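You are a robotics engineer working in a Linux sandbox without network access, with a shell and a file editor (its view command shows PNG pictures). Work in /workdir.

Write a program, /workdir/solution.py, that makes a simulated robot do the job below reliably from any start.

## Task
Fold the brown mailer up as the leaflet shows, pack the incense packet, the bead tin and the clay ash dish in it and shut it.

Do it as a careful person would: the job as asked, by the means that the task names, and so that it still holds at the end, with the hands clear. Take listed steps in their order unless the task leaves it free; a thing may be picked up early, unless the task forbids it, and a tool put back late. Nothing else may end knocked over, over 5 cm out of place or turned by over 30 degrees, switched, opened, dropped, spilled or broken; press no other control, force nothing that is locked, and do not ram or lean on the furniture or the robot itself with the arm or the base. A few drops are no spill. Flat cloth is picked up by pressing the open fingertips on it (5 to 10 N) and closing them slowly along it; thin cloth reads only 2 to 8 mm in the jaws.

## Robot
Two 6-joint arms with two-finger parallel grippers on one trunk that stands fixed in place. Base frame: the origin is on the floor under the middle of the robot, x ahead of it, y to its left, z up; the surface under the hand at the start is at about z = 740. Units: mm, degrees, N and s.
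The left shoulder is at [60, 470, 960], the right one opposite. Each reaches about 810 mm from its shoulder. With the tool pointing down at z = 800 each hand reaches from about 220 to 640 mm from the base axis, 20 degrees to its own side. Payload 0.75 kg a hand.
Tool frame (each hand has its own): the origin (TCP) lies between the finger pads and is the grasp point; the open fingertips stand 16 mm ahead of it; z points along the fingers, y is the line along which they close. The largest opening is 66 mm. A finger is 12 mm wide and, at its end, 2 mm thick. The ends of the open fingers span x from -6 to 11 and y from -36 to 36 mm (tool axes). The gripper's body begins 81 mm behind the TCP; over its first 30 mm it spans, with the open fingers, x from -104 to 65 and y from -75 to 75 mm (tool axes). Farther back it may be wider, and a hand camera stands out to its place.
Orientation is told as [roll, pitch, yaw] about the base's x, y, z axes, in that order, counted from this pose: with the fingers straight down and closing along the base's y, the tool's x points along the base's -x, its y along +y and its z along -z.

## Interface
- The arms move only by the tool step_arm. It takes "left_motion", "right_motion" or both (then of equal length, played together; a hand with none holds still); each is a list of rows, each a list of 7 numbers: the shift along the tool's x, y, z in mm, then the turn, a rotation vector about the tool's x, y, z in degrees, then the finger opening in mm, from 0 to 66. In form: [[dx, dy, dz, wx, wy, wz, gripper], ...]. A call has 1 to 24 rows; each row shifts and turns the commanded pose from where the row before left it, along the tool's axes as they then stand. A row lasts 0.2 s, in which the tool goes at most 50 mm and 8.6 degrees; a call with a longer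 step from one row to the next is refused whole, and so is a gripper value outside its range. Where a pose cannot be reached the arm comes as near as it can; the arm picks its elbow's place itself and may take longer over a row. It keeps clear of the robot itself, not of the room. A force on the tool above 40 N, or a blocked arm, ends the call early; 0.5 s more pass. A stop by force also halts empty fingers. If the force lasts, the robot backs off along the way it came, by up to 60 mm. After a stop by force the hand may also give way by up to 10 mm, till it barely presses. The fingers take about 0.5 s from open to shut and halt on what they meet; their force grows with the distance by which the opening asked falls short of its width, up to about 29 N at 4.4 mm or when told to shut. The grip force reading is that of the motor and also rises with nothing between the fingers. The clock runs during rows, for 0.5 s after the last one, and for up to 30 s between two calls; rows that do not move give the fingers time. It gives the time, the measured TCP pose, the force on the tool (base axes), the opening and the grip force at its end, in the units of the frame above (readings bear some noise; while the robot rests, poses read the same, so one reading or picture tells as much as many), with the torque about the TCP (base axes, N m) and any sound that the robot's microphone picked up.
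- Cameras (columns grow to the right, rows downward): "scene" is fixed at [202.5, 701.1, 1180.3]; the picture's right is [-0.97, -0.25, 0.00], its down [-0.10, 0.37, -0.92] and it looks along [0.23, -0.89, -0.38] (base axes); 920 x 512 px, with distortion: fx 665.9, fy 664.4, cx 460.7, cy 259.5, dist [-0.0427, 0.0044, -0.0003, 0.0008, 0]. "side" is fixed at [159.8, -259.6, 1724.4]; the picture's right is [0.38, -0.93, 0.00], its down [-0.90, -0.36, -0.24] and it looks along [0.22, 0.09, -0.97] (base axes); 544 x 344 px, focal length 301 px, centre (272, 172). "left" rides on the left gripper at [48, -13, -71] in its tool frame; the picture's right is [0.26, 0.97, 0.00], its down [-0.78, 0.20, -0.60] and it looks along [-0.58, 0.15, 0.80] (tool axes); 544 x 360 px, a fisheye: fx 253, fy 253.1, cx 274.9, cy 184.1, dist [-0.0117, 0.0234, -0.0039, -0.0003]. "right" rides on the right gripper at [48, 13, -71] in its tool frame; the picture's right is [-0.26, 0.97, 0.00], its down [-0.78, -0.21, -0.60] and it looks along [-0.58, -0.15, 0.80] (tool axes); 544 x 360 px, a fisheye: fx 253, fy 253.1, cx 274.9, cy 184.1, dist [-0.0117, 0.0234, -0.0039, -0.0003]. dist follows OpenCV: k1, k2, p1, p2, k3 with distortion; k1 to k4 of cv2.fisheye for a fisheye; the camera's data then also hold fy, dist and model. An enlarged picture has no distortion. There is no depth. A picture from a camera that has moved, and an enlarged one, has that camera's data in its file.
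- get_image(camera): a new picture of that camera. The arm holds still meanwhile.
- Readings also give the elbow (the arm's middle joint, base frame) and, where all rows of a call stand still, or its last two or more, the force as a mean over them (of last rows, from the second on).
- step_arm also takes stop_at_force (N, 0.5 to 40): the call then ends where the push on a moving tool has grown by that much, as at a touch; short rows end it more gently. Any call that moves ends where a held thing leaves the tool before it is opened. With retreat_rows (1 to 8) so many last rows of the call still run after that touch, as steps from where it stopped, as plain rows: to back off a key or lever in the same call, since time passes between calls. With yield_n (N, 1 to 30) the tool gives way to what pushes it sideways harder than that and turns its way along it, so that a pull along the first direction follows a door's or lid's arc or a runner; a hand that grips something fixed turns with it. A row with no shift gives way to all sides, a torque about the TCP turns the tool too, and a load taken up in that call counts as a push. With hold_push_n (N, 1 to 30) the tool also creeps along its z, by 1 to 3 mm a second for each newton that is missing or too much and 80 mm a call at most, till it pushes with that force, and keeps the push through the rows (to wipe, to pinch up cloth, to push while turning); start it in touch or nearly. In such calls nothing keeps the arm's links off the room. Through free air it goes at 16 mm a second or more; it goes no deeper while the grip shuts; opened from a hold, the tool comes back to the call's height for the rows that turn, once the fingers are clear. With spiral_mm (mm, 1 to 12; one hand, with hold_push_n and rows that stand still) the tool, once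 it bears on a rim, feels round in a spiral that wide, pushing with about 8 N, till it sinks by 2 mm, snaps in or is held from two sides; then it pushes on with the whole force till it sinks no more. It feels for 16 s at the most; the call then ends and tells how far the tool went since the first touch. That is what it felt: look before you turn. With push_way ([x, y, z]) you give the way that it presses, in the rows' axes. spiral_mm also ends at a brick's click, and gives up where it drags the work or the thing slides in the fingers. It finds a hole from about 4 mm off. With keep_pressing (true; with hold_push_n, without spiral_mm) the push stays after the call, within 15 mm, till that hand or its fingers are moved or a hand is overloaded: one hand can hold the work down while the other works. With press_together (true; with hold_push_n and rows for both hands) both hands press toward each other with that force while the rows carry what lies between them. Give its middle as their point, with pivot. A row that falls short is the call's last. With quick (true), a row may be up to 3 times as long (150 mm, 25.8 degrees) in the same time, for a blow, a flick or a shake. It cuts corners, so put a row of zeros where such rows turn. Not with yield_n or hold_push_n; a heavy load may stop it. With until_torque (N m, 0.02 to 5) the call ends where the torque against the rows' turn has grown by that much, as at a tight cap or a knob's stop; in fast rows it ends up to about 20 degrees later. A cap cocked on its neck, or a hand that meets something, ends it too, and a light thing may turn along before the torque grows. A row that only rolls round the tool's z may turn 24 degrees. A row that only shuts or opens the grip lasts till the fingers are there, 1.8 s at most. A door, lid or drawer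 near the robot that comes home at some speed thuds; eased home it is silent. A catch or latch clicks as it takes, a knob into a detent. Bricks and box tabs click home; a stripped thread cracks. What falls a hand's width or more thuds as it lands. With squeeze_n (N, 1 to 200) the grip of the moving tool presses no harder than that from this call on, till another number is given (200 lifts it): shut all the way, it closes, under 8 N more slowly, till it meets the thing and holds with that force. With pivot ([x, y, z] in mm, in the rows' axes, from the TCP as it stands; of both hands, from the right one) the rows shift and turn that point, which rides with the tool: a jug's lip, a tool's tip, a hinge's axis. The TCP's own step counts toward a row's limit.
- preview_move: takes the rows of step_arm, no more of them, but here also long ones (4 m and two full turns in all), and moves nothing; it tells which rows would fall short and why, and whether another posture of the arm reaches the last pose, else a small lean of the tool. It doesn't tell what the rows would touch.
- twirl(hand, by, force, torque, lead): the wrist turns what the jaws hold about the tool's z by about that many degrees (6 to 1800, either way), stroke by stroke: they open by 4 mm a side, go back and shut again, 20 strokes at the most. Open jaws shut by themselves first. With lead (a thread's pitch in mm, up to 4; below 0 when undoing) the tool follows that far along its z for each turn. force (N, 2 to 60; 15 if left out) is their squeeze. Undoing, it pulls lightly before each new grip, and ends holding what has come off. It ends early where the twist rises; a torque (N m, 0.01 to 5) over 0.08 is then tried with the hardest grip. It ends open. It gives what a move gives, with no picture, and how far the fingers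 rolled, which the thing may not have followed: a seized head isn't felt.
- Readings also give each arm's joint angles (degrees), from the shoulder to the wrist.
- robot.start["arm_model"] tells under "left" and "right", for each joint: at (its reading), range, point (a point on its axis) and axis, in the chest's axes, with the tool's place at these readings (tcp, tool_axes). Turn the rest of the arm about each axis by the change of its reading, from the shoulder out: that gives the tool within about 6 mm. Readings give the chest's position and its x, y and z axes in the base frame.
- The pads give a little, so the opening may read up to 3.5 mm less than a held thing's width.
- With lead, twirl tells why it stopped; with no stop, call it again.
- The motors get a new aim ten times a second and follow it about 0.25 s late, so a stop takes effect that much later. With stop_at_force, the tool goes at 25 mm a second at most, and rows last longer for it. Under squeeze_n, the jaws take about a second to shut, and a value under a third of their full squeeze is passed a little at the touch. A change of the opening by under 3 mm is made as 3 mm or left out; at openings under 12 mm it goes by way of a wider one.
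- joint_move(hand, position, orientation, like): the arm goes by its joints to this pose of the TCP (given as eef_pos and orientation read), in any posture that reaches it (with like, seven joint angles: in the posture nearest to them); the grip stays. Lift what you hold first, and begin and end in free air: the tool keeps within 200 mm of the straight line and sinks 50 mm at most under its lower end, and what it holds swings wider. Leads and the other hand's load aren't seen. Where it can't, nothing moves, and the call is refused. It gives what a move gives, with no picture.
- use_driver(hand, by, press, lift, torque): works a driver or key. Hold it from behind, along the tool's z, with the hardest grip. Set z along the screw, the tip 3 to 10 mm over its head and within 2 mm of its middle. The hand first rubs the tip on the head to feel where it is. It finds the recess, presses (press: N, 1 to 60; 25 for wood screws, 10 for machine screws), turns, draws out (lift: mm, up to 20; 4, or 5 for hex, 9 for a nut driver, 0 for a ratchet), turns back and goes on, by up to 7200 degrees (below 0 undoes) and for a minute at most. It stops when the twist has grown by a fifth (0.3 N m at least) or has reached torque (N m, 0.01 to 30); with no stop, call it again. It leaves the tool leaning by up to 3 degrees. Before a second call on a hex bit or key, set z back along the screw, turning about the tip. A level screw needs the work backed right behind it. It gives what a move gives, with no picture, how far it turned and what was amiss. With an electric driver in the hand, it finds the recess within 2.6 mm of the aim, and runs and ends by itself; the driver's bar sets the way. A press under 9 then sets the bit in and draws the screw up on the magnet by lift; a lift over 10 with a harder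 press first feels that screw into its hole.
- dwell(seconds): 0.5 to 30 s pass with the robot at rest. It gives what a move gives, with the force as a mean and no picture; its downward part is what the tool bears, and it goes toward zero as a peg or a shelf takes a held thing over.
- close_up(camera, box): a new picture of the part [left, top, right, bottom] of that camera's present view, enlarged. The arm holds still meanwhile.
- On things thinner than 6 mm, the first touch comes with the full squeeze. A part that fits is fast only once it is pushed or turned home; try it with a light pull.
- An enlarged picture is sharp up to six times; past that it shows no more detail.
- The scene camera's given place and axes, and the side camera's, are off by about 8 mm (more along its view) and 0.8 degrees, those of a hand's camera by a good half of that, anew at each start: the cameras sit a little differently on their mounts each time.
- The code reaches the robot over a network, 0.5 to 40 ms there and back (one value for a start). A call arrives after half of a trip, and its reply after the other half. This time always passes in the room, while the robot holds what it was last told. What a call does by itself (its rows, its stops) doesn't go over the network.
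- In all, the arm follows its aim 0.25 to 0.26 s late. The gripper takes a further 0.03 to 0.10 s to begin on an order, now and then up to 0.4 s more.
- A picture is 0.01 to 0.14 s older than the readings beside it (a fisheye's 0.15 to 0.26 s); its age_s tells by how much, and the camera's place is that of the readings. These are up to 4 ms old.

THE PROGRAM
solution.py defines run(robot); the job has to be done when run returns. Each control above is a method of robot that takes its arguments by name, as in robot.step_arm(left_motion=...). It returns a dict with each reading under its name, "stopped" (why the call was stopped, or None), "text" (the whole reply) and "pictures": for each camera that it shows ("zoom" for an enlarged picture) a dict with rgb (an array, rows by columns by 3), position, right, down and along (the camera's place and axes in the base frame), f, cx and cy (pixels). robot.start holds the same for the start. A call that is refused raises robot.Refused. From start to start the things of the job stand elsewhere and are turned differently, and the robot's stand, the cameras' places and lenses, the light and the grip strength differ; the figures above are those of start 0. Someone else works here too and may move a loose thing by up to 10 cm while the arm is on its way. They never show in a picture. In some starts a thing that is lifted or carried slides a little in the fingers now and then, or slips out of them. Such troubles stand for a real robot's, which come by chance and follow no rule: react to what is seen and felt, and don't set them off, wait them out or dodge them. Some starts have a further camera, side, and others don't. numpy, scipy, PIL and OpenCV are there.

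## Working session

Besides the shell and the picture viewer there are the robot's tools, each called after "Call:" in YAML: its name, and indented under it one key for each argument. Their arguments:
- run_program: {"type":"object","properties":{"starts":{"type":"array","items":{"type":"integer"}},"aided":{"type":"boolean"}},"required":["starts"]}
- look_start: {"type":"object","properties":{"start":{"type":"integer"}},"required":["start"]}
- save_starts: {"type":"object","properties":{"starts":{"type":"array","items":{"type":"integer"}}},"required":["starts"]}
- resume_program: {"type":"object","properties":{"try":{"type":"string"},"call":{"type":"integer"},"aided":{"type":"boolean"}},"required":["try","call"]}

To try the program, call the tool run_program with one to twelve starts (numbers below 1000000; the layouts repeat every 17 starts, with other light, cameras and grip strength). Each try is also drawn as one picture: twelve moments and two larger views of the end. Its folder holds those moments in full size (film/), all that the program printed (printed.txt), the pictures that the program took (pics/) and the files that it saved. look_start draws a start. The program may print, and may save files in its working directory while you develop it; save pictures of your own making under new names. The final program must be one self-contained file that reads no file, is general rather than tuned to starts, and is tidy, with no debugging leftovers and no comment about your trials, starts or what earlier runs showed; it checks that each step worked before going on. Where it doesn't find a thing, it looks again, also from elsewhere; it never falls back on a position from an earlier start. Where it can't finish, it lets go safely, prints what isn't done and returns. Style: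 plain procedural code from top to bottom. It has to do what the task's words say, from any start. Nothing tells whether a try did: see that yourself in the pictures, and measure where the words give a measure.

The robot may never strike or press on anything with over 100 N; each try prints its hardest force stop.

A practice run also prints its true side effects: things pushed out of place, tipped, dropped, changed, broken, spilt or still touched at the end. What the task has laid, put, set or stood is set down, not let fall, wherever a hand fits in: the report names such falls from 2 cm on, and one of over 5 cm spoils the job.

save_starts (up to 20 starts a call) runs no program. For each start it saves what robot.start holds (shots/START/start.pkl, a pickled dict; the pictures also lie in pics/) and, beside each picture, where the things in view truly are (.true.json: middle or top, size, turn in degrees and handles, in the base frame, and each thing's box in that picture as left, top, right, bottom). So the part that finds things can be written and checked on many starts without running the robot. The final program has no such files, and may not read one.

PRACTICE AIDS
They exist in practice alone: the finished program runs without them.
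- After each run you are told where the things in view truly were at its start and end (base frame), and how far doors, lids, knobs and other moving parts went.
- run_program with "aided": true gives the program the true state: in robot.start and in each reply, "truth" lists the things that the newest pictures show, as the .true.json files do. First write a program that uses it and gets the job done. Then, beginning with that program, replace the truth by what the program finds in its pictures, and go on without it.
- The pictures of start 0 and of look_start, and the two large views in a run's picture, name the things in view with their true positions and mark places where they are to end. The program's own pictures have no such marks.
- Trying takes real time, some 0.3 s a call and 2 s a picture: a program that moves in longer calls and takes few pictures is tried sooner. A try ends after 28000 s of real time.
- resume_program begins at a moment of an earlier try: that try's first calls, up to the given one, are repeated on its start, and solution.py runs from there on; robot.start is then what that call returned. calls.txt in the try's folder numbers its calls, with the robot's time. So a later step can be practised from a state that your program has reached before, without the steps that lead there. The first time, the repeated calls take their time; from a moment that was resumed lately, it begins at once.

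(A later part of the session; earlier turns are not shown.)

```bash
cd /workdir; ls; wc -l *.py; cat core.py
```

```text
__pycache__
a.png
b.png
blank_raw.png
box.py
calfit.pkl
chk.py
clear.py
core.py
dev.py
ed.py
fingcams.pkl
fit.py
lib.py
m_scene.png
m_side.png
mock.py
mont.py
o1.txt
o2.txt
old
pack.py
pics
plot.py
route.py
runs
see.py
shots
solution.py
start0
steps.py
stiff.py
t1.py
t10.py
t2.py
t3.py
t4.py
t5.py
t5b.py
t6.py
t7.py
t8.py
t9.py
v.sh
vis.py
work.py
    40 box.py
    10 chk.py
    87 clear.py
   508 core.py
   171 dev.py
     6 ed.py
   198 fit.py
   116 lib.py
    60 mock.py
    16 mont.py
   223 pack.py
    11 plot.py
   146 route.py
    99 see.py
     8 solution.py
   267 steps.py
    20 stiff.py
    16 t1.py
    14 t10.py
    21 t2.py
    16 t3.py
    22 t4.py
    11 t5.py
     8 t5b.py
    22 t6.py
    11 t7.py
    13 t8.py
    13 t9.py
    77 vis.py
   545 work.py
  2775 total
import re
from types import SimpleNamespace

import cv2
import numpy as np
from scipy.ndimage import gaussian_filter1d
from scipy.optimize import least_squares
from scipy.spatial import cKDTree
from scipy.spatial.transform import Rotation

TABLE = 740.0
CARD = 2.9
TIP = np.array([2.8, 0, 16.0])
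SIDE = {"left": -1, "right": 1}
OTHER = {"left": "right", "right": "left"}
X, Y, Z = np.eye(3)


class Failed(Exception):
    """A step of the job could not be done."""


class Slipped(Failed):
    """The thing that was being carried has left the fingers."""


# ---------------------------------------------------------------- geometry

def sin(degrees):
    return np.sin(np.radians(degrees))


def cos(degrees):
    return np.cos(np.radians(degrees))


def unit(v):
    return np.asarray(v, float) / np.linalg.norm(v)


def turn(axis, degrees=1.0):
    """Rotation matrix for a turn about an axis, or for a rotation vector in degrees."""
    return cv2.Rodrigues(np.asarray(axis, float) * np.radians(degrees))[0]


def turn_vector(R):
    return Rotation.from_matrix(R).as_rotvec(degrees=True)


def axes(along, closing):
    """Tool axes with the fingers pointing one way and closing, as nearly as can be, another."""
    z = unit(along)
    y = unit(closing - z * np.dot(closing, z))
    return np.c_[np.cross(y, z), y, z]


# ---------------------------------------------------------------- the arms

def forward(hand, q):
    """TCP, tool axes and the places of the joints for six joint angles."""
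    s = SIDE[hand]
    R, p = turn(s * Z, q[0]), np.array([60, -470.0 * s, 960])
    places = [p]
    for axis, angle, link in ((Y, q[1], [59.55, 0, 300]), (Y, q[2], [0, 0, 300]), (s * Z, q[3], [0, 0, 0]),
                              (Y, q[4], [0, 0, 0]), (s * Z, q[5], [0, 0, 199.75])):
        R = R @ turn(axis, angle)
        p = p + R @ link
        places.append(p)
    return p, R, places


def inverse(hand, p, R):
    """Joint angles for a pose of the TCP; None where it lies out of reach."""
    s = SIDE[hand]
    wrist = p - 199.75 * R[:, 2] - [60, -470.0 * s, 960]
    upper, crook = np.hypot(59.55, 300), np.degrees(np.arctan2(59.55, 300))
    c = (wrist @ wrist - upper ** 2 - 300 ** 2) / (600 * upper)
    if abs(c) >= 1:
        return None
    bend = np.degrees(np.arccos(c))
    waist = np.degrees(np.arctan2(wrist[1], wrist[0]))
    shoulder = np.degrees(np.arctan2(np.hypot(*wrist[:2]), wrist[2])
                          - np.arctan2(300 * sin(bend), upper + 300 * cos(bend))) - crook
    W = (turn(Z, waist) @ turn(Y, shoulder + bend + crook)).T @ R
    roll, pitch, spin = np.degrees([np.arctan2(W[1, 2], W[0, 2]), np.arccos(np.clip(W[2, 2], -1, 1)),
                                    np.arctan2(W[2, 1], -W[2, 0])])
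    return np.array([s * waist, shoulder, bend + crook, s * roll, pitch, s * spin])


def discomfort(q):
    """By how many degrees an arm's joints lie outside the ranges in which it works well."""
    if q is None:
        return 1000
    return np.sum(np.maximum([-170, -100, 40, -130, 20, -166] - q, 0) + np.maximum(q - [170, 64, 172, 130, 120, 166], 0))


def weight_torques(hand, q):
    """Torques in N m that the arm's own weight puts on the shoulder and on the elbow."""
    _, R, places = forward(hand, q)
    shoulder, elbow, wrist = places[:3]
    out = turn(SIDE[hand] * Z, q[0])[:, 0] * 9.81 / 1000
    outer = 0.4 * (0.6 * elbow + 0.4 * wrist) + 0.25 * (0.15 * elbow + 0.85 * wrist) + 0.75 * (wrist + 95 * R[:, 2])
    return np.array([(outer - 1.4 * shoulder + 0.544 * (elbow - shoulder)) @ out, (outer - 1.4 * elbow) @ out])


def reading_error(hand, q, fit):
    """How far the joints truly stand from their readings: a fixed part and the sag under weight."""
    error = fit[:6].copy()
    error[1:3] += fit[6:8] * weight_torques(hand, q)
    return error


def read_pose(reply, hand):
    R = Rotation.from_euler("xyz", reply[hand + "_orientation"], degrees=True).as_matrix() @ np.diag([-1.0, 1, -1])
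    return np.array(reply[hand + "_eef_pos"], float), R


def read_joints(job, hand):
    q = inverse(hand, *read_pose(job.reply, hand))
    return np.delete(job.reply[hand + "_joint angles"], 2) if q is None else q


def true_joints(job, hand):
    q = read_joints(job, hand)
    return q + reading_error(hand, q, job.arm[hand].fit)


def tip_pose(job, hand):
    """Where the point midway between the fingertips truly is, with the tool's axes."""
    p, R, _ = forward(hand, true_joints(job, hand))
    return p + R @ TIP, R


def tip_joints(hand, tip, R):
    return inverse(hand, tip - R @ TIP, R)


def new_job(robot):
    job = SimpleNamespace(robot=robot, reply=robot.start, arm={}, holds={}, views=[], lies=[], lie=None, origin=None,
                          frame=None, angles={}, firm=set(), things={}, table_views=[], carrying=False, clicks=0)
    for hand in SIDE:
        fit = np.zeros(14)
        fit[7] = -0.1
        job.arm[hand] = SimpleNamespace(fit=fit, sent=read_pose(robot.start, hand), grip=66.0, way=np.zeros(6),
                                        bias=np.zeros(6), drift=np.zeros(6), push=NO_PUSH)
        job.arm[hand].aim = true_joints(job, hand)
        job.arm[hand].anchor = job.arm[hand].aim.copy()
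    return job


NO_PUSH = np.zeros(3)
SOFTNESS = np.array([0.74, 0.2, 0.26, 1.1, 0.6, 4.0])
FRICTION = np.array([0.28, 0.65, 0.42, 0.12, 0.1, 0.28])


def lead(hand, q, way):
    """By how much the joints' commands must lead them against friction and weight."""
    ahead = FRICTION * way
    ahead[1:3] += np.array([-0.2, 0.2]) - np.array([0.12, 0.0]) * (weight_torques(hand, q) - 6)
    return ahead


def push_lead(hand, q, push):
    """By how much the soft joints' commands must lead them for the fingertips to push with a force."""
    if not np.any(push):
        return np.zeros(6)
    tips = np.array([p + R @ TIP for p, R, _ in (forward(hand, q + 0.01 * e) for e in np.eye(7, 6))])
    return SOFTNESS * ((tips[:6] - tips[6]) @ push) / np.radians(10)


def command_rows(arm, hand, path):
    """Rows of step_arm that take the true joints along a path of (joints, opening, push)."""
    rows = []
    for q, grip, push in path:
        moves = np.abs(q - arm.anchor) > 0.04
        arm.way = np.where(moves, np.sign(q - arm.anchor), arm.way)
        arm.anchor = np.where(moves, q, arm.anchor)
        arm.drift = arm.drift * np.exp(-np.abs(q - arm.aim).max() / 15)
        p, R, _ = forward(hand, q - reading_error(hand, q, arm.fit) + lead(hand, q, arm.way)
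                          + push_lead(hand, q, push) + arm.bias + arm.drift)
        p0, R0 = arm.sent
        shift, swing = R0.T @ (p - p0), turn_vector(R0.T @ R)
        share = min(1, 49.5 / (np.linalg.norm(shift) + 1e-9), 8.5 / (np.linalg.norm(swing) + 1e-9))
        rows.append([*map(float, shift * share), *map(float, swing * share), float(grip)])
        arm.sent = (p0 + R0 @ shift * share, R0 @ turn(swing * share))
        arm.aim, arm.grip, arm.push = q, grip, push
    return rows


def learn_lead(job, hand):
    """With the hand at rest in free air, take up what is left between its aim and its place."""
    arm, q = job.arm[hand], true_joints(job, hand)
    miss = np.clip(arm.aim - q, -1.5, 1.5)
    arm.bias += 0.15 * (miss + arm.drift)
    arm.drift = 0.85 * (miss + arm.drift)
    arm.aim, arm.anchor = q, q.copy()


def play(job, paths, **options):
    """Run joint paths of one or both hands together.

    Card that springs out from between the fingers ends a call and slackens both arms; such a call is taken up again.
    """
    while any(paths.values()):
        count = min(24, max(map(len, paths.values())))
        paths = {hand: path + (path[-1:] or [held_row(job, hand)]) * (count - len(path)) for hand, path in paths.items()}
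        motions = {hand + "_motion": command_rows(job.arm[hand], hand, path[:count]) for hand, path in paths.items()}
        job.reply = job.robot.step_arm(**motions, **options)
        job.clicks += job.reply["text"].count("click")
        options.pop("squeeze_n", None)
        stopped = job.reply["stopped"]
        if not stopped:
            paths = {hand: path[count:] for hand, path in paths.items()}
            for hand, short in re.findall(r"(left|right) hand out of reach.*short by ([\d.]+) mm", job.reply["text"]):
                job.arm[hand].sent = read_pose(job.reply, hand)
                if float(short) > 9:
                    take_stock(job, hand)
                    raise Failed("the %s hand fell short of its place" % hand)
            continue
        for hand, arm in job.arm.items():
            arm.sent = read_pose(job.reply, hand)
        if job.carrying or "left the tool" not in stopped:
            for hand in SIDE:
                take_stock(job, hand)
            raise (Slipped if "left the tool" in stopped else Failed)("a move was stopped: " + stopped)
        row = re.search(r"row (\d+)", stopped)
        done = int(row.group(1)) if row else count
        paths = {hand: paths[hand][done - 1:] + paths[hand][-1:] if hand in paths else [] for hand in SIDE}


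def take_stock(job, hand):
    """Let a hand's aim be the place where it has come to a halt."""
    arm = job.arm[hand]
    arm.aim, arm.anchor, arm.push = true_joints(job, hand), true_joints(job, hand), NO_PUSH


def held_row(job, hand):
    arm = job.arm[hand]
    return arm.aim, arm.grip, arm.push


def aim_pose(job, hand):
    p, R, _ = forward(hand, job.arm[hand].aim)
    return p + R @ TIP, R


def line_path(job, hand, stations, step=25.0):
    """Joint path that takes the fingertips straight through stations of (tip, axes, opening[, push])."""
    (p0, R0), push0, path = aim_pose(job, hand), job.arm[hand].push, []
    for p, R, grip, *push in stations:
        swing, push = turn_vector(R0.T @ R), push[0] if push else NO_PUSH
        count = int(max(np.linalg.norm(p - p0) / step, np.linalg.norm(swing) / min(6.0, step / 2.5),
                        np.linalg.norm(push - push0) / 5)) + 1
        for share in np.arange(1, count + 1) / count:
            q = tip_joints(hand, p0 + (p - p0) * share, R0 @ turn(swing * share))
            if q is None:
                raise Failed("the %s hand does not reach" % hand)
            path.append((q, grip, push0 + (push - push0) * share))
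        p0, R0, push0 = p, R, push
    return path


def joint_path(hand, q0, q1, grip):
    """Joint path for a long way through free air."""
    for count in range(1, 90):
        way = np.linspace(q0, q1, count + 1)
        poses = [forward(hand, q) for q in way]
        if np.abs(q1 - q0).max() < 11 * count and all(
                np.linalg.norm(a[0] - b[0]) < 42 and np.linalg.norm(turn_vector(a[1].T @ b[1])) < 7.5
                for a, b in zip(poses, poses[1:])):
            break
    return [(q, grip, NO_PUSH) for q in way[1:]]


def arrive(job, hand, path):
    """End a path through free air exactly: stop a little short in every joint, then creep up by the readings."""
    arm, (goal, grip, _) = job.arm[hand], path[-1]
    came = ([arm.aim] + [row[0] for row in path])[-2]
    way = np.where(np.abs(goal - came) > 0.5, np.sign(goal - came), np.sign(goal - arm.aim))
    short = goal - 0.5 * way
    play(job, {hand: path[:-1] + [(short - 0.3 * way, grip, NO_PUSH), (short, grip, NO_PUSH)]})
    for share in (0.75, 1, 1):
        learn_lead(job, hand)
        rest = np.maximum((goal - arm.aim) * way, 0)
        if rest.max() < 0.1:
            break
        play(job, {hand: [(arm.aim + share * rest * way, grip, NO_PUSH)]})
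    learn_lead(job, hand)


# ---------------------------------------------------------------- pictures

def project(camera, points):
    """Pixels of points of the base frame."""
    d = np.asarray(points, float) - camera["position"]
    x, y, z = d @ camera["right"], d @ camera["down"], d @ camera["along"]
    k = camera.get("dist")
    if camera.get("model") == "fisheye":
        r = np.hypot(x, y) + 1e-9
        t = np.arctan2(r, z)
        t2 = np.minimum(t * t, 3)
        scale = t * (1 + t2 * (k[0] + t2 * (k[1] + t2 * (k[2] + t2 * k[3])))) / r
        u, v = x * scale, y * scale
    else:
        u, v = x / np.maximum(z, 1), y / np.maximum(z, 1)
        if k is not None:
            r2 = np.minimum(u * u + v * v, 2)
            scale = 1 + r2 * (k[0] + r2 * (k[1] + r2 * k[4]))
            u, v = (u * scale + 2 * k[2] * u * v + k[3] * (r2 + 2 * u * u),
                    v * scale + k[2] * (r2 + 2 * v * v) + 2 * k[3] * u * v)
    return np.stack([camera["f"] * u + camera["cx"], camera.get("fy", camera["f"]) * v + camera["cy"]], -1)


def camera_axes(camera):
    return np.c_[camera["right"], camera["down"], camera["along"]]


def placed(camera, position, R):
    return {**camera, "position": position, "right": R[:, 0], "down": R[:, 1], "along": R[:, 2]}


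def nudged(camera, change):
    """The camera shifted by three numbers in mm and turned by three in degrees."""
    return placed(camera, camera["position"] + change[:3], turn(change[3:]) @ camera_axes(camera))


def sample(image, pixels):
    """Values of a one-channel image between its pixels; zero outside it."""
    flat = pixels.reshape(-1, 2).astype(np.float32)
    grid = np.pad(flat, ((0, -len(flat) % 1024), (0, 0))).reshape(-1, 1024, 2)
    return cv2.remap(image, grid[..., 0], grid[..., 1], cv2.INTER_LINEAR).ravel()[:len(flat)].reshape(pixels.shape[:-1])


def camera_pose(view, fit):
    """Where a hand's camera truly was, given the fit of that arm's joints and of the camera's mount."""
    p, R, _ = forward(view.hand, view.q + reading_error(view.hand, view.q, fit))
    return p + R @ (view.mount + fit[8:11]), R @ turn(fit[11:]) @ view.mount_axes


def hand_view(job, hand):
    """A new picture of a hand's camera, placed where the camera truly is."""
    picture = job.robot.get_image(camera=hand)["pictures"][hand]
    p, R = read_pose(job.reply, hand)
    view = SimpleNamespace(hand=hand, q=read_joints(job, hand), mount=R.T @ (picture["position"] - p),
                           mount_axes=R.T @ camera_axes(picture))
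    view.camera = placed(picture, *camera_pose(view, job.arm[hand].fit))
    return view


# ---------------------------------------------------------------- the flat blank in pictures

OUTLINE = [[(0, -106), (5, -107), (9, -110.5), (11, -116.9), (90.5, -116.9), (90.5, -115.3), (114.6, -113.1),
            (139.5, -99.4), (139.5, -60), (135.3, -56.2)],
           [(139, -55.3), (157, -55.3), (157, -51.3), (223.4, -48.4), (223.4, -40)],
           [(223.4, -17), (223.4, 17)],
           [(223.4, 40), (223.4, 48.4), (157, 51.3), (157, 55.3), (139, 55.3)],
           [(135.3, 56.2), (139.5, 60), (139.5, 99.4), (114.6, 113.1), (98, 114.6)],
           [(101.6, 125.4), (109.4, 130.7), (120.3, 142.6), (128.2, 152.3), (135.9, 163.2), (135.9, 195.3),
            (82.8, 214.1), (82.8, 221)],
           [(77.5, 223), (77.5, 256), (75.5, 265), (71, 272), (64, 276.4), (55.5, 277.8), (0, 277.8)]]
CREASES = [[(0, -54), (88, -54)], [(0, 54), (88, 54)], [(0, 117), (80, 117)], [(0, 220.5), (76, 220.5)],
           [(93.2, -14), (93.2, 14)], [(93.2, 42), (93.2, 50)], [(93.2, -50), (93.2, -42)], [(160, -48), (160, 48)],
           [(86.6, 19), (86.6, 37)], [(86.6, -37), (86.6, -19)], [(90, -112), (90, -60)], [(90, 60), (90, 112)],
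           [(82, 124), (82, 210)]]


def blank_marks():
    """Points along the flat blank's rim and creases, with their outward normals and a flag for creases."""
    marks = []
    for crease, lines in enumerate((OUTLINE, CREASES)):
        for line in lines:
            for a, b in zip(np.array(line, float), line[1:]):
                count, (dx, dy) = int(round(np.linalg.norm(b - a) / 4)), unit(b - a)
                for k in range(count):
                    x, y = a + (b - a) * (k + 0.5) / count
                    marks += [[s * x, y, CARD, s * dy, -dx, 0, crease] for s in (1, -1)]
    marks = np.array(marks)
    return marks[:, :3], marks[:, 3:6], marks[:, 6] > 0


def tones(camera):
    """A tone that is higher on wood than on card, the log brightness, and where either can be trusted."""
    log = np.log(cv2.GaussianBlur(camera["rgb"].astype(np.float32), (0, 0), 0.7) + 3)
    hue, light = 3.1 * log[..., 1] - log[..., 2] - 1.5 * log[..., 0], log[..., 1]
    good = ((log[..., 0] - log[..., 2] > 0.3) & (light > np.percentile(light, 80) - 1)).astype(np.uint8)
    good = cv2.morphologyEx(good, cv2.MORPH_CLOSE, np.ones((5, 5), np.uint8))
    return hue, light, cv2.erode(good, np.ones((5, 5), np.uint8), borderValue=0).astype(np.float32)


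def match_blank(camera, origin, frame, doubt=1.0):
    """Move a camera till the flat blank's model fits its picture.

    Gives the moved camera, the information matrix of its pose and the share of the marks that were found.
    """
    hue, light, good = tones(camera)
    points, normals, crease = blank_marks()
    width = np.where(np.abs(points[:, 0]) == 160, 4.5, 2.4)
    points, normals = points @ frame.T + origin, normals @ frame.T
    points[~crease & (np.sum(normals * (camera["position"] - points), 1) > 0), 2] -= CARD

    def marks_seen(change):
        moved = nudged(camera, change)
        at = project(moved, points)
        along = project(moved, points + np.cross(normals, Z)) - at
        along /= np.linalg.norm(along, axis=1)[:, None]
        across = np.c_[-along[:, 1], along[:, 0]]
        scale = np.sum(across * (project(moved, points + normals) - at), 1)
        return at, along, across * np.sign(scale)[:, None], np.abs(scale)

    smooth = cv2.GaussianBlur(hue * good, (0, 0), 3) / (cv2.GaussianBlur(good, (0, 0), 3) + 1e-3)
    slopes = [np.clip(cv2.Sobel(smooth, -1, *way) / 8, -0.01, 0.01) * good for way in ((1, 0), (0, 1))]
    across = marks_seen(np.zeros(6))[2][~crease]
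    random, spread = np.random.default_rng(0), np.array([8, 8, 6, 3, 3, 3]) * doubt
    tried = random.normal(size=(400, 6)) * spread
    for shrink in (0.4, 0.25, 0.15, 0.1, 0.05):
        at = np.array([project(nudged(camera, change), points[~crease]) for change in tried])
        score = np.sum(sample(slopes[0], at) * across[:, 0] + sample(slopes[1], at) * across[:, 1], 1)
        best = tried[np.argsort(-score)[:12]]
        tried = np.r_[best, np.repeat(best, 14, 0) + random.normal(size=(168, 6)) * spread * shrink]
    change, offsets, index = best[0], np.arange(-30, 30.1, 0.5), np.arange(len(points))
    prior = np.diag(1 / np.array([15, 15, 15, 6, 6, 6.0]) ** 2)
    for reach in (8, 6, 5, 4, 3, 2.5, 2.5):
        at, along, across, scale = marks_seen(change)
        grid = (at[:, None, None] + offsets[None, :, None, None] * across[:, None, None]
                + np.arange(-3, 4, 1.5)[None, None, :, None] * along[:, None, None])
        clear = cv2.erode((sample(good, grid).min(2) > 0.9).astype(np.uint8), np.ones((1, 13), np.uint8)) > 0
        answer = gaussian_filter1d(sample(hue, grid).mean(2), 3.5, order=1) / 0.005
        profile, sigmas = sample(light, grid).mean(2), np.round(np.clip(width * scale * 2, 2, 14))
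        for sigma in np.unique(sigmas[crease]):
            these = crease & (sigmas == sigma)
            answer[these] = gaussian_filter1d(profile[these], sigma, order=2) * sigma ** 2 / 0.018
        distance, weight = nearest_peaks(np.where(clear & (np.abs(offsets) <= reach + 1), answer, 0), offsets, reach)
        slope = np.stack([np.sum((project(nudged(camera, change + e * 0.01), points) - at) * across, 1) * 100
                          for e in np.eye(6)], 1)
        step, information, trust = robust_step(slope, distance, weight, max(1.5, reach / 2.5), prior, change)
        change = change + step
    return nudged(camera, change), information, trust.sum() / max(60, clear[index, 60].sum())


def nearest_peaks(answer, offsets, reach):
    """For each row of answers, the offset of a strong peak near the middle and a weight for it."""
    peaks = np.where((answer >= np.roll(answer, 1, 1)) & (answer >= np.roll(answer, -1, 1)), answer, 0)
    k = np.clip(np.argmax(np.minimum(peaks, 2) * np.exp(-0.5 * (offsets / reach) ** 2), 1), 1, len(offsets) - 2)
    a, b, c = (answer[np.arange(len(answer)), k + d] for d in (-1, 0, 1))
    fine = np.clip((c - a) / np.maximum(2 * (2 * b - a - c), 1e-6), -1, 1) * (offsets[1] - offsets[0])
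    return offsets[k] + fine, np.clip((b - 0.3) / 0.5, 0, 1) * (a > 0) * (c > 0)


def robust_step(slope, distance, weight, scale, prior, so_far):
    """A Gauss-Newton step that gives little weight to what does not fit."""
    step = np.zeros(slope.shape[1])
    for _ in range(6):
        trust = weight / (1 + ((distance - slope @ step) / scale) ** 2) ** 2
        information = slope.T @ (slope * trust[:, None]) + prior
        step = np.linalg.solve(information, slope.T @ (trust * distance) - prior @ so_far)
    return step, information, trust


# ---------------------------------------------------------------- calibration on the flat blank

FIT_DOUBT = np.array([1.5, 1.5, 1.5, 2.5, 1.5, 2.5, 0.05, 0.08, 4, 4, 4, 0.5, 0.5, 0.5])


def note_blank(job, view, lie, doubt):
    """Note where a hand's camera stands against the flat blank, if its picture shows it near a given lie."""
    origin, frame = lie_frame(lie)
    camera, information, view.share = match_blank(view.camera, origin, frame, doubt)
    if view.share < 0.45:
        return False
    view.position, view.axes = frame.T @ (camera["position"] - origin), frame.T @ camera_axes(camera)
    spread = 4 * np.linalg.inv(information) + np.diag([0.4, 0.4, 0.4, 0.12, 0.12, 0.12]) ** 2
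    view.whiten, view.lie = np.linalg.inv(np.linalg.cholesky(spread)), len(job.lies) - 1
    job.views.append(view)
    return True


def lie_frame(lie):
    return np.array([lie[0], lie[1], TABLE]), turn(Z, lie[2])


def set_lie(job, lie):
    job.lie = np.array(lie, float)
    job.origin, job.frame = lie_frame(lie)


def calibrate(job):
    """Fit both arms' joint errors, their cameras' mounts and each lie of the blank to all views of it."""
    usual = np.zeros(14)
    usual[7] = -0.1

    def misses(x):
        fits, lies = {"left": x[:14], "right": x[14:28]}, x[28:].reshape(-1, 3)
        out = [(fit - usual) / FIT_DOUBT for fit in fits.values()] + [(lies - job.lies).ravel() / 30]
        for view in job.views:
            (p, R), (origin, frame) = camera_pose(view, fits[view.hand]), lie_frame(lies[view.lie])
            miss = view.whiten @ np.r_[p - origin - frame @ view.position, turn_vector(R @ (frame @ view.axes).T)]
            out.append(miss / (1 + miss @ miss / 25) ** 0.35)
        return np.concatenate(out)

    x = least_squares(misses, np.r_[job.arm["left"].fit, job.arm["right"].fit, np.ravel(job.lies)],
                      ftol=1e-4, max_nfev=15).x
    for hand, fit in (("left", x[:14]), ("right", x[14:28])):
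        arm = job.arm[hand]
        change = reading_error(hand, arm.aim, fit) - reading_error(hand, arm.aim, arm.fit)
        arm.fit, arm.aim, arm.anchor = fit, arm.aim + change, arm.anchor + change
    job.lies = list(x[28:].reshape(-1, 3))
    set_lie(job, job.lies[-1])
    return misses(x)
```

```bash
cd /workdir; cat box.py see.py
```

```text
from core import *

# ---------------------------------------------------------------- the mailer

def mirrored(half):
    return half + [(-x, y) for x, y in half[::-1] if x]


def mailer_panels():
    """Each panel's parent, a point on its crease, the way it lies from there, and its outline on the flat blank."""
    panels = {"base": (None, (0, 0), (0, 0), mirrored([(93.2, -54), (93.2, 54)])),
              "front": ("base", (0, -54), (0, -1), mirrored([(0, -106), (8, -109), (11, -117), (90, -117), (90, -54)])),
              "back": ("base", (0, 54), (0, 1), mirrored([(90, 54), (90, 117)])),
              "lid": ("back", (0, 117), (0, 1), mirrored([(82, 117), (82, 222)])),
              "flap": ("lid", (0, 222), (0, 1), mirrored([(77.5, 222), (77.5, 256), (75.5, 265), (71, 272),
                                                          (64, 276.4), (55.5, 277.8)]))}
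    ear = [(90, 56.2), (135.3, 56.2), (139.5, 60), (139.5, 99.4), (114.6, 113.1), (90, 115.3)]
    for hand, s in SIDE.items():
        for name, parent, x, outline in (
                ("front ear", "front", 90, [(x, -y) for x, y in ear[::-1]]), ("back ear", "back", 90, ear),
                ("outer", "base", 93.2, [(93.2, -55.3), (156.2, -55.3), (156.2, 55.3), (93.2, 55.3)]),
                ("top", hand + " outer", 156.2, [(156.2, -51.3), (163.2, -51.3), (163.2, 51.3), (156.2, 51.3)]),
                ("inner", hand + " top", 163.2, [(163.2, -51.3), (223.4, -48.4), (223.4, 48.4), (163.2, 51.3)]),
                ("wing", "lid", 82, [(82, 120), (101.6, 125.4), (109.4, 130.7), (135.9, 163.2), (135.9, 195.3),
                                     (82, 214.3)])):
            panels[hand + " " + name] = (parent, (s * x, 0), (s, 0), [(s * x, y) for x, y in outline[::s]])
    return panels


PANELS = mailer_panels()


def panel_poses(angles):
    """For each panel the turn and shift that take its mid-plane from the flat blank into the mailer's frame."""
    poses = {"base": (np.eye(3), CARD / 2 * Z)}
    for name, (parent, point, out, _) in PANELS.items():
        if parent:
            (R, p), point, fold = poses[parent], np.r_[point, 0.0], turn([out[1], -out[0], 0], angles.get(name, 0))
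            poses[name] = (R @ fold, p + R @ (point - fold @ point))
    return poses
from box import *

# ---------------------------------------------------------------- the table from above

CELL = 3.0
MAP = np.stack(np.meshgrid(np.arange(90, 820, CELL), np.arange(-780, 780, CELL), [TABLE], indexing="ij"), -1)[:, :, 0]


def from_above(camera, image, points):
    """A one-channel picture's values at points of the base frame; zero where they lie out of view."""
    ahead = (points - camera["position"]) @ camera["along"] > 0
    return sample(image.astype(np.float32), project(camera, points)) * ahead


def search_blank(camera, near=None):
    """How well the flat blank fits a picture at best, and its lie there; on the whole table, or near a place."""
    hue, _, good = tones(camera)
    hue, good = from_above(camera, hue, MAP), (from_above(camera, good, MAP) > 0.99).astype(np.float32)
    smooth = cv2.GaussianBlur(hue * good, (0, 0), 2) / (cv2.GaussianBlur(good, (0, 0), 2) + 1e-3)
    slopes = [np.clip(cv2.Sobel(smooth, -1, *way) / 8, -0.012, 0.012) / 0.012 * good for way in ((0, 1), (1, 0))]
    points, normals, crease = blank_marks()
    allowed, found = True if near is None else np.linalg.norm(MAP - near, axis=2) < 170, []
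    for yaw in np.arange(-180, 1, 3):
        cells = np.round(points[~crease] @ turn(Z, yaw).T / CELL).astype(int) + 100
        score = 0
        for slope, across in zip(slopes, (normals[~crease] @ turn(Z, yaw).T).T):
            stencil = np.zeros((201, 201), np.float32)
            np.add.at(stencil, (cells[:, 0], cells[:, 1]), across / len(cells))
            score = score + allowed * cv2.filter2D(slope, -1, stencil, borderType=cv2.BORDER_CONSTANT)
        found.append((score.max(), *MAP.reshape(-1, 3)[score.argmax(), :2], yaw))
    score, *lie = max(found)
    return score, lie


# ---------------------------------------------------------------- the things to pack

SIZES = {"incense packet": (70, 44), "bead tin": (50, 50), "clay ash dish": (49, 49)}
THING_HEIGHT = 17.5


def ramp(value, low, high):
    return np.clip((value - low) / (high - low), 0, 1)


def colours(camera):
    """How much each pixel is white, purple, teal, or brown like wood and card, judged against the table's colour."""
    red, green, blue = np.log(cv2.GaussianBlur(camera["rgb"].astype(np.float32), (0, 0), 0.8) + 6).transpose(2, 0, 1)
    table = (red - blue > 0.3) & (red > np.percentile(red, 60))
    light = red - np.median(red[table])
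    bluer, greener = (tone - np.median(tone[table]) for tone in (blue - red, green - red))
    return {"white": ramp(bluer, 0.15, 0.3) * ramp(light, -0.75, -0.5) * ramp(greener, 0.6, 0.45) * ramp(greener, -0.05, 0.05),
            "purple": ramp(bluer - 1.5 * greener, 0.4, 0.6) * ramp(bluer, 0.45, 0.6) * ramp(greener, 0.45, 0.3),
            "teal": ramp(greener, 0.5, 0.75) * ramp(np.abs(blue - green + 0.1), 0.45, 0.3),
            "brown": ramp(bluer, 0.3, 0.15) * ramp(np.abs(greener), 0.3, 0.2)}


def stencil(name, yaw, cell, inner, outer):
    """Weights that average a map over the band that lies so many mm outside a thing's rim."""
    (length, width), steps = SIZES[name], cell * np.arange(-int(58 / cell), int(58 / cell) + 1)
    u, v = steps[:, None] * cos(yaw) + steps * sin(yaw), steps * cos(yaw) - steps[:, None] * sin(yaw)
    rim = np.hypot(u, v) - width / 2 if length == width else np.maximum(np.abs(u) - length / 2, np.abs(v) - width / 2)
    band = ramp(rim, inner - cell / 2, inner + cell / 2) * ramp(rim, outer + cell / 2, outer - cell / 2)
    return (band / band.sum()).astype(np.float32)


def match_thing(camera, tints, name, points, yaws):
    """The best place for a thing among a grid of points at its foot, its yaw, and a score from 0 to 1."""
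    cell = points[1, 0, 0] - points[0, 0, 0]
    top = {tint: from_above(camera, image, points + THING_HEIGHT * Z) for tint, image in tints.items()}
    if name == "bead tin":
        terms = [(top["white"], -40, 0, 1), (top["white"], 0, 12, -1.3), (top["purple"], -20, 2, -3),
                 (top["teal"], -20, 8, -2)]
    elif name == "clay ash dish":
        foot = np.minimum(top["teal"], from_above(camera, tints["teal"], points + 6 * Z))
        terms = [(foot, -40, 0, 1), (foot, 0, 12, -1.3)]
    else:
        body = cv2.morphologyEx(np.maximum(tints["purple"], tints["white"]), cv2.MORPH_CLOSE, np.ones((5, 5), np.uint8))
        foot = np.minimum(from_above(camera, body, points + THING_HEIGHT * Z), from_above(camera, body, points))
        terms = [(foot, -40, 0, 0.6), (top["purple"], -5, 0, 0.45), (foot, 0, 10, -0.9)]
    found = []
    for yaw in yaws if name == "incense packet" else [0]:
        score = sum(weight * cv2.filter2D(image, -1, stencil(name, yaw, cell, inner, outer), borderType=cv2.BORDER_CONSTANT)
                    for image, inner, outer, weight in terms)
        found.append((score.max(), score.argmax(), yaw))
    score, index, yaw = max(found)
    return points.reshape(-1, 3)[index], yaw, score


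def patch(centre, reach, cell):
    steps = np.arange(-reach, reach + cell / 2, cell)
    return centre + steps[:, None, None] * X + steps[None, :, None] * Y


def spot_thing(camera, name, points):
    """A thing as a picture shows it among a coarse grid of points."""
    tints = colours(camera)
    place, yaw, _ = match_thing(camera, tints, name, points, np.arange(0, 180, 15))
    place, yaw, score = match_thing(camera, tints, name, patch(place, 66, 1.0), yaw + np.arange(-12, 13, 1.5))
    return SimpleNamespace(name=name, place=place, yaw=yaw, score=score, width=SIZES[name][1])
```

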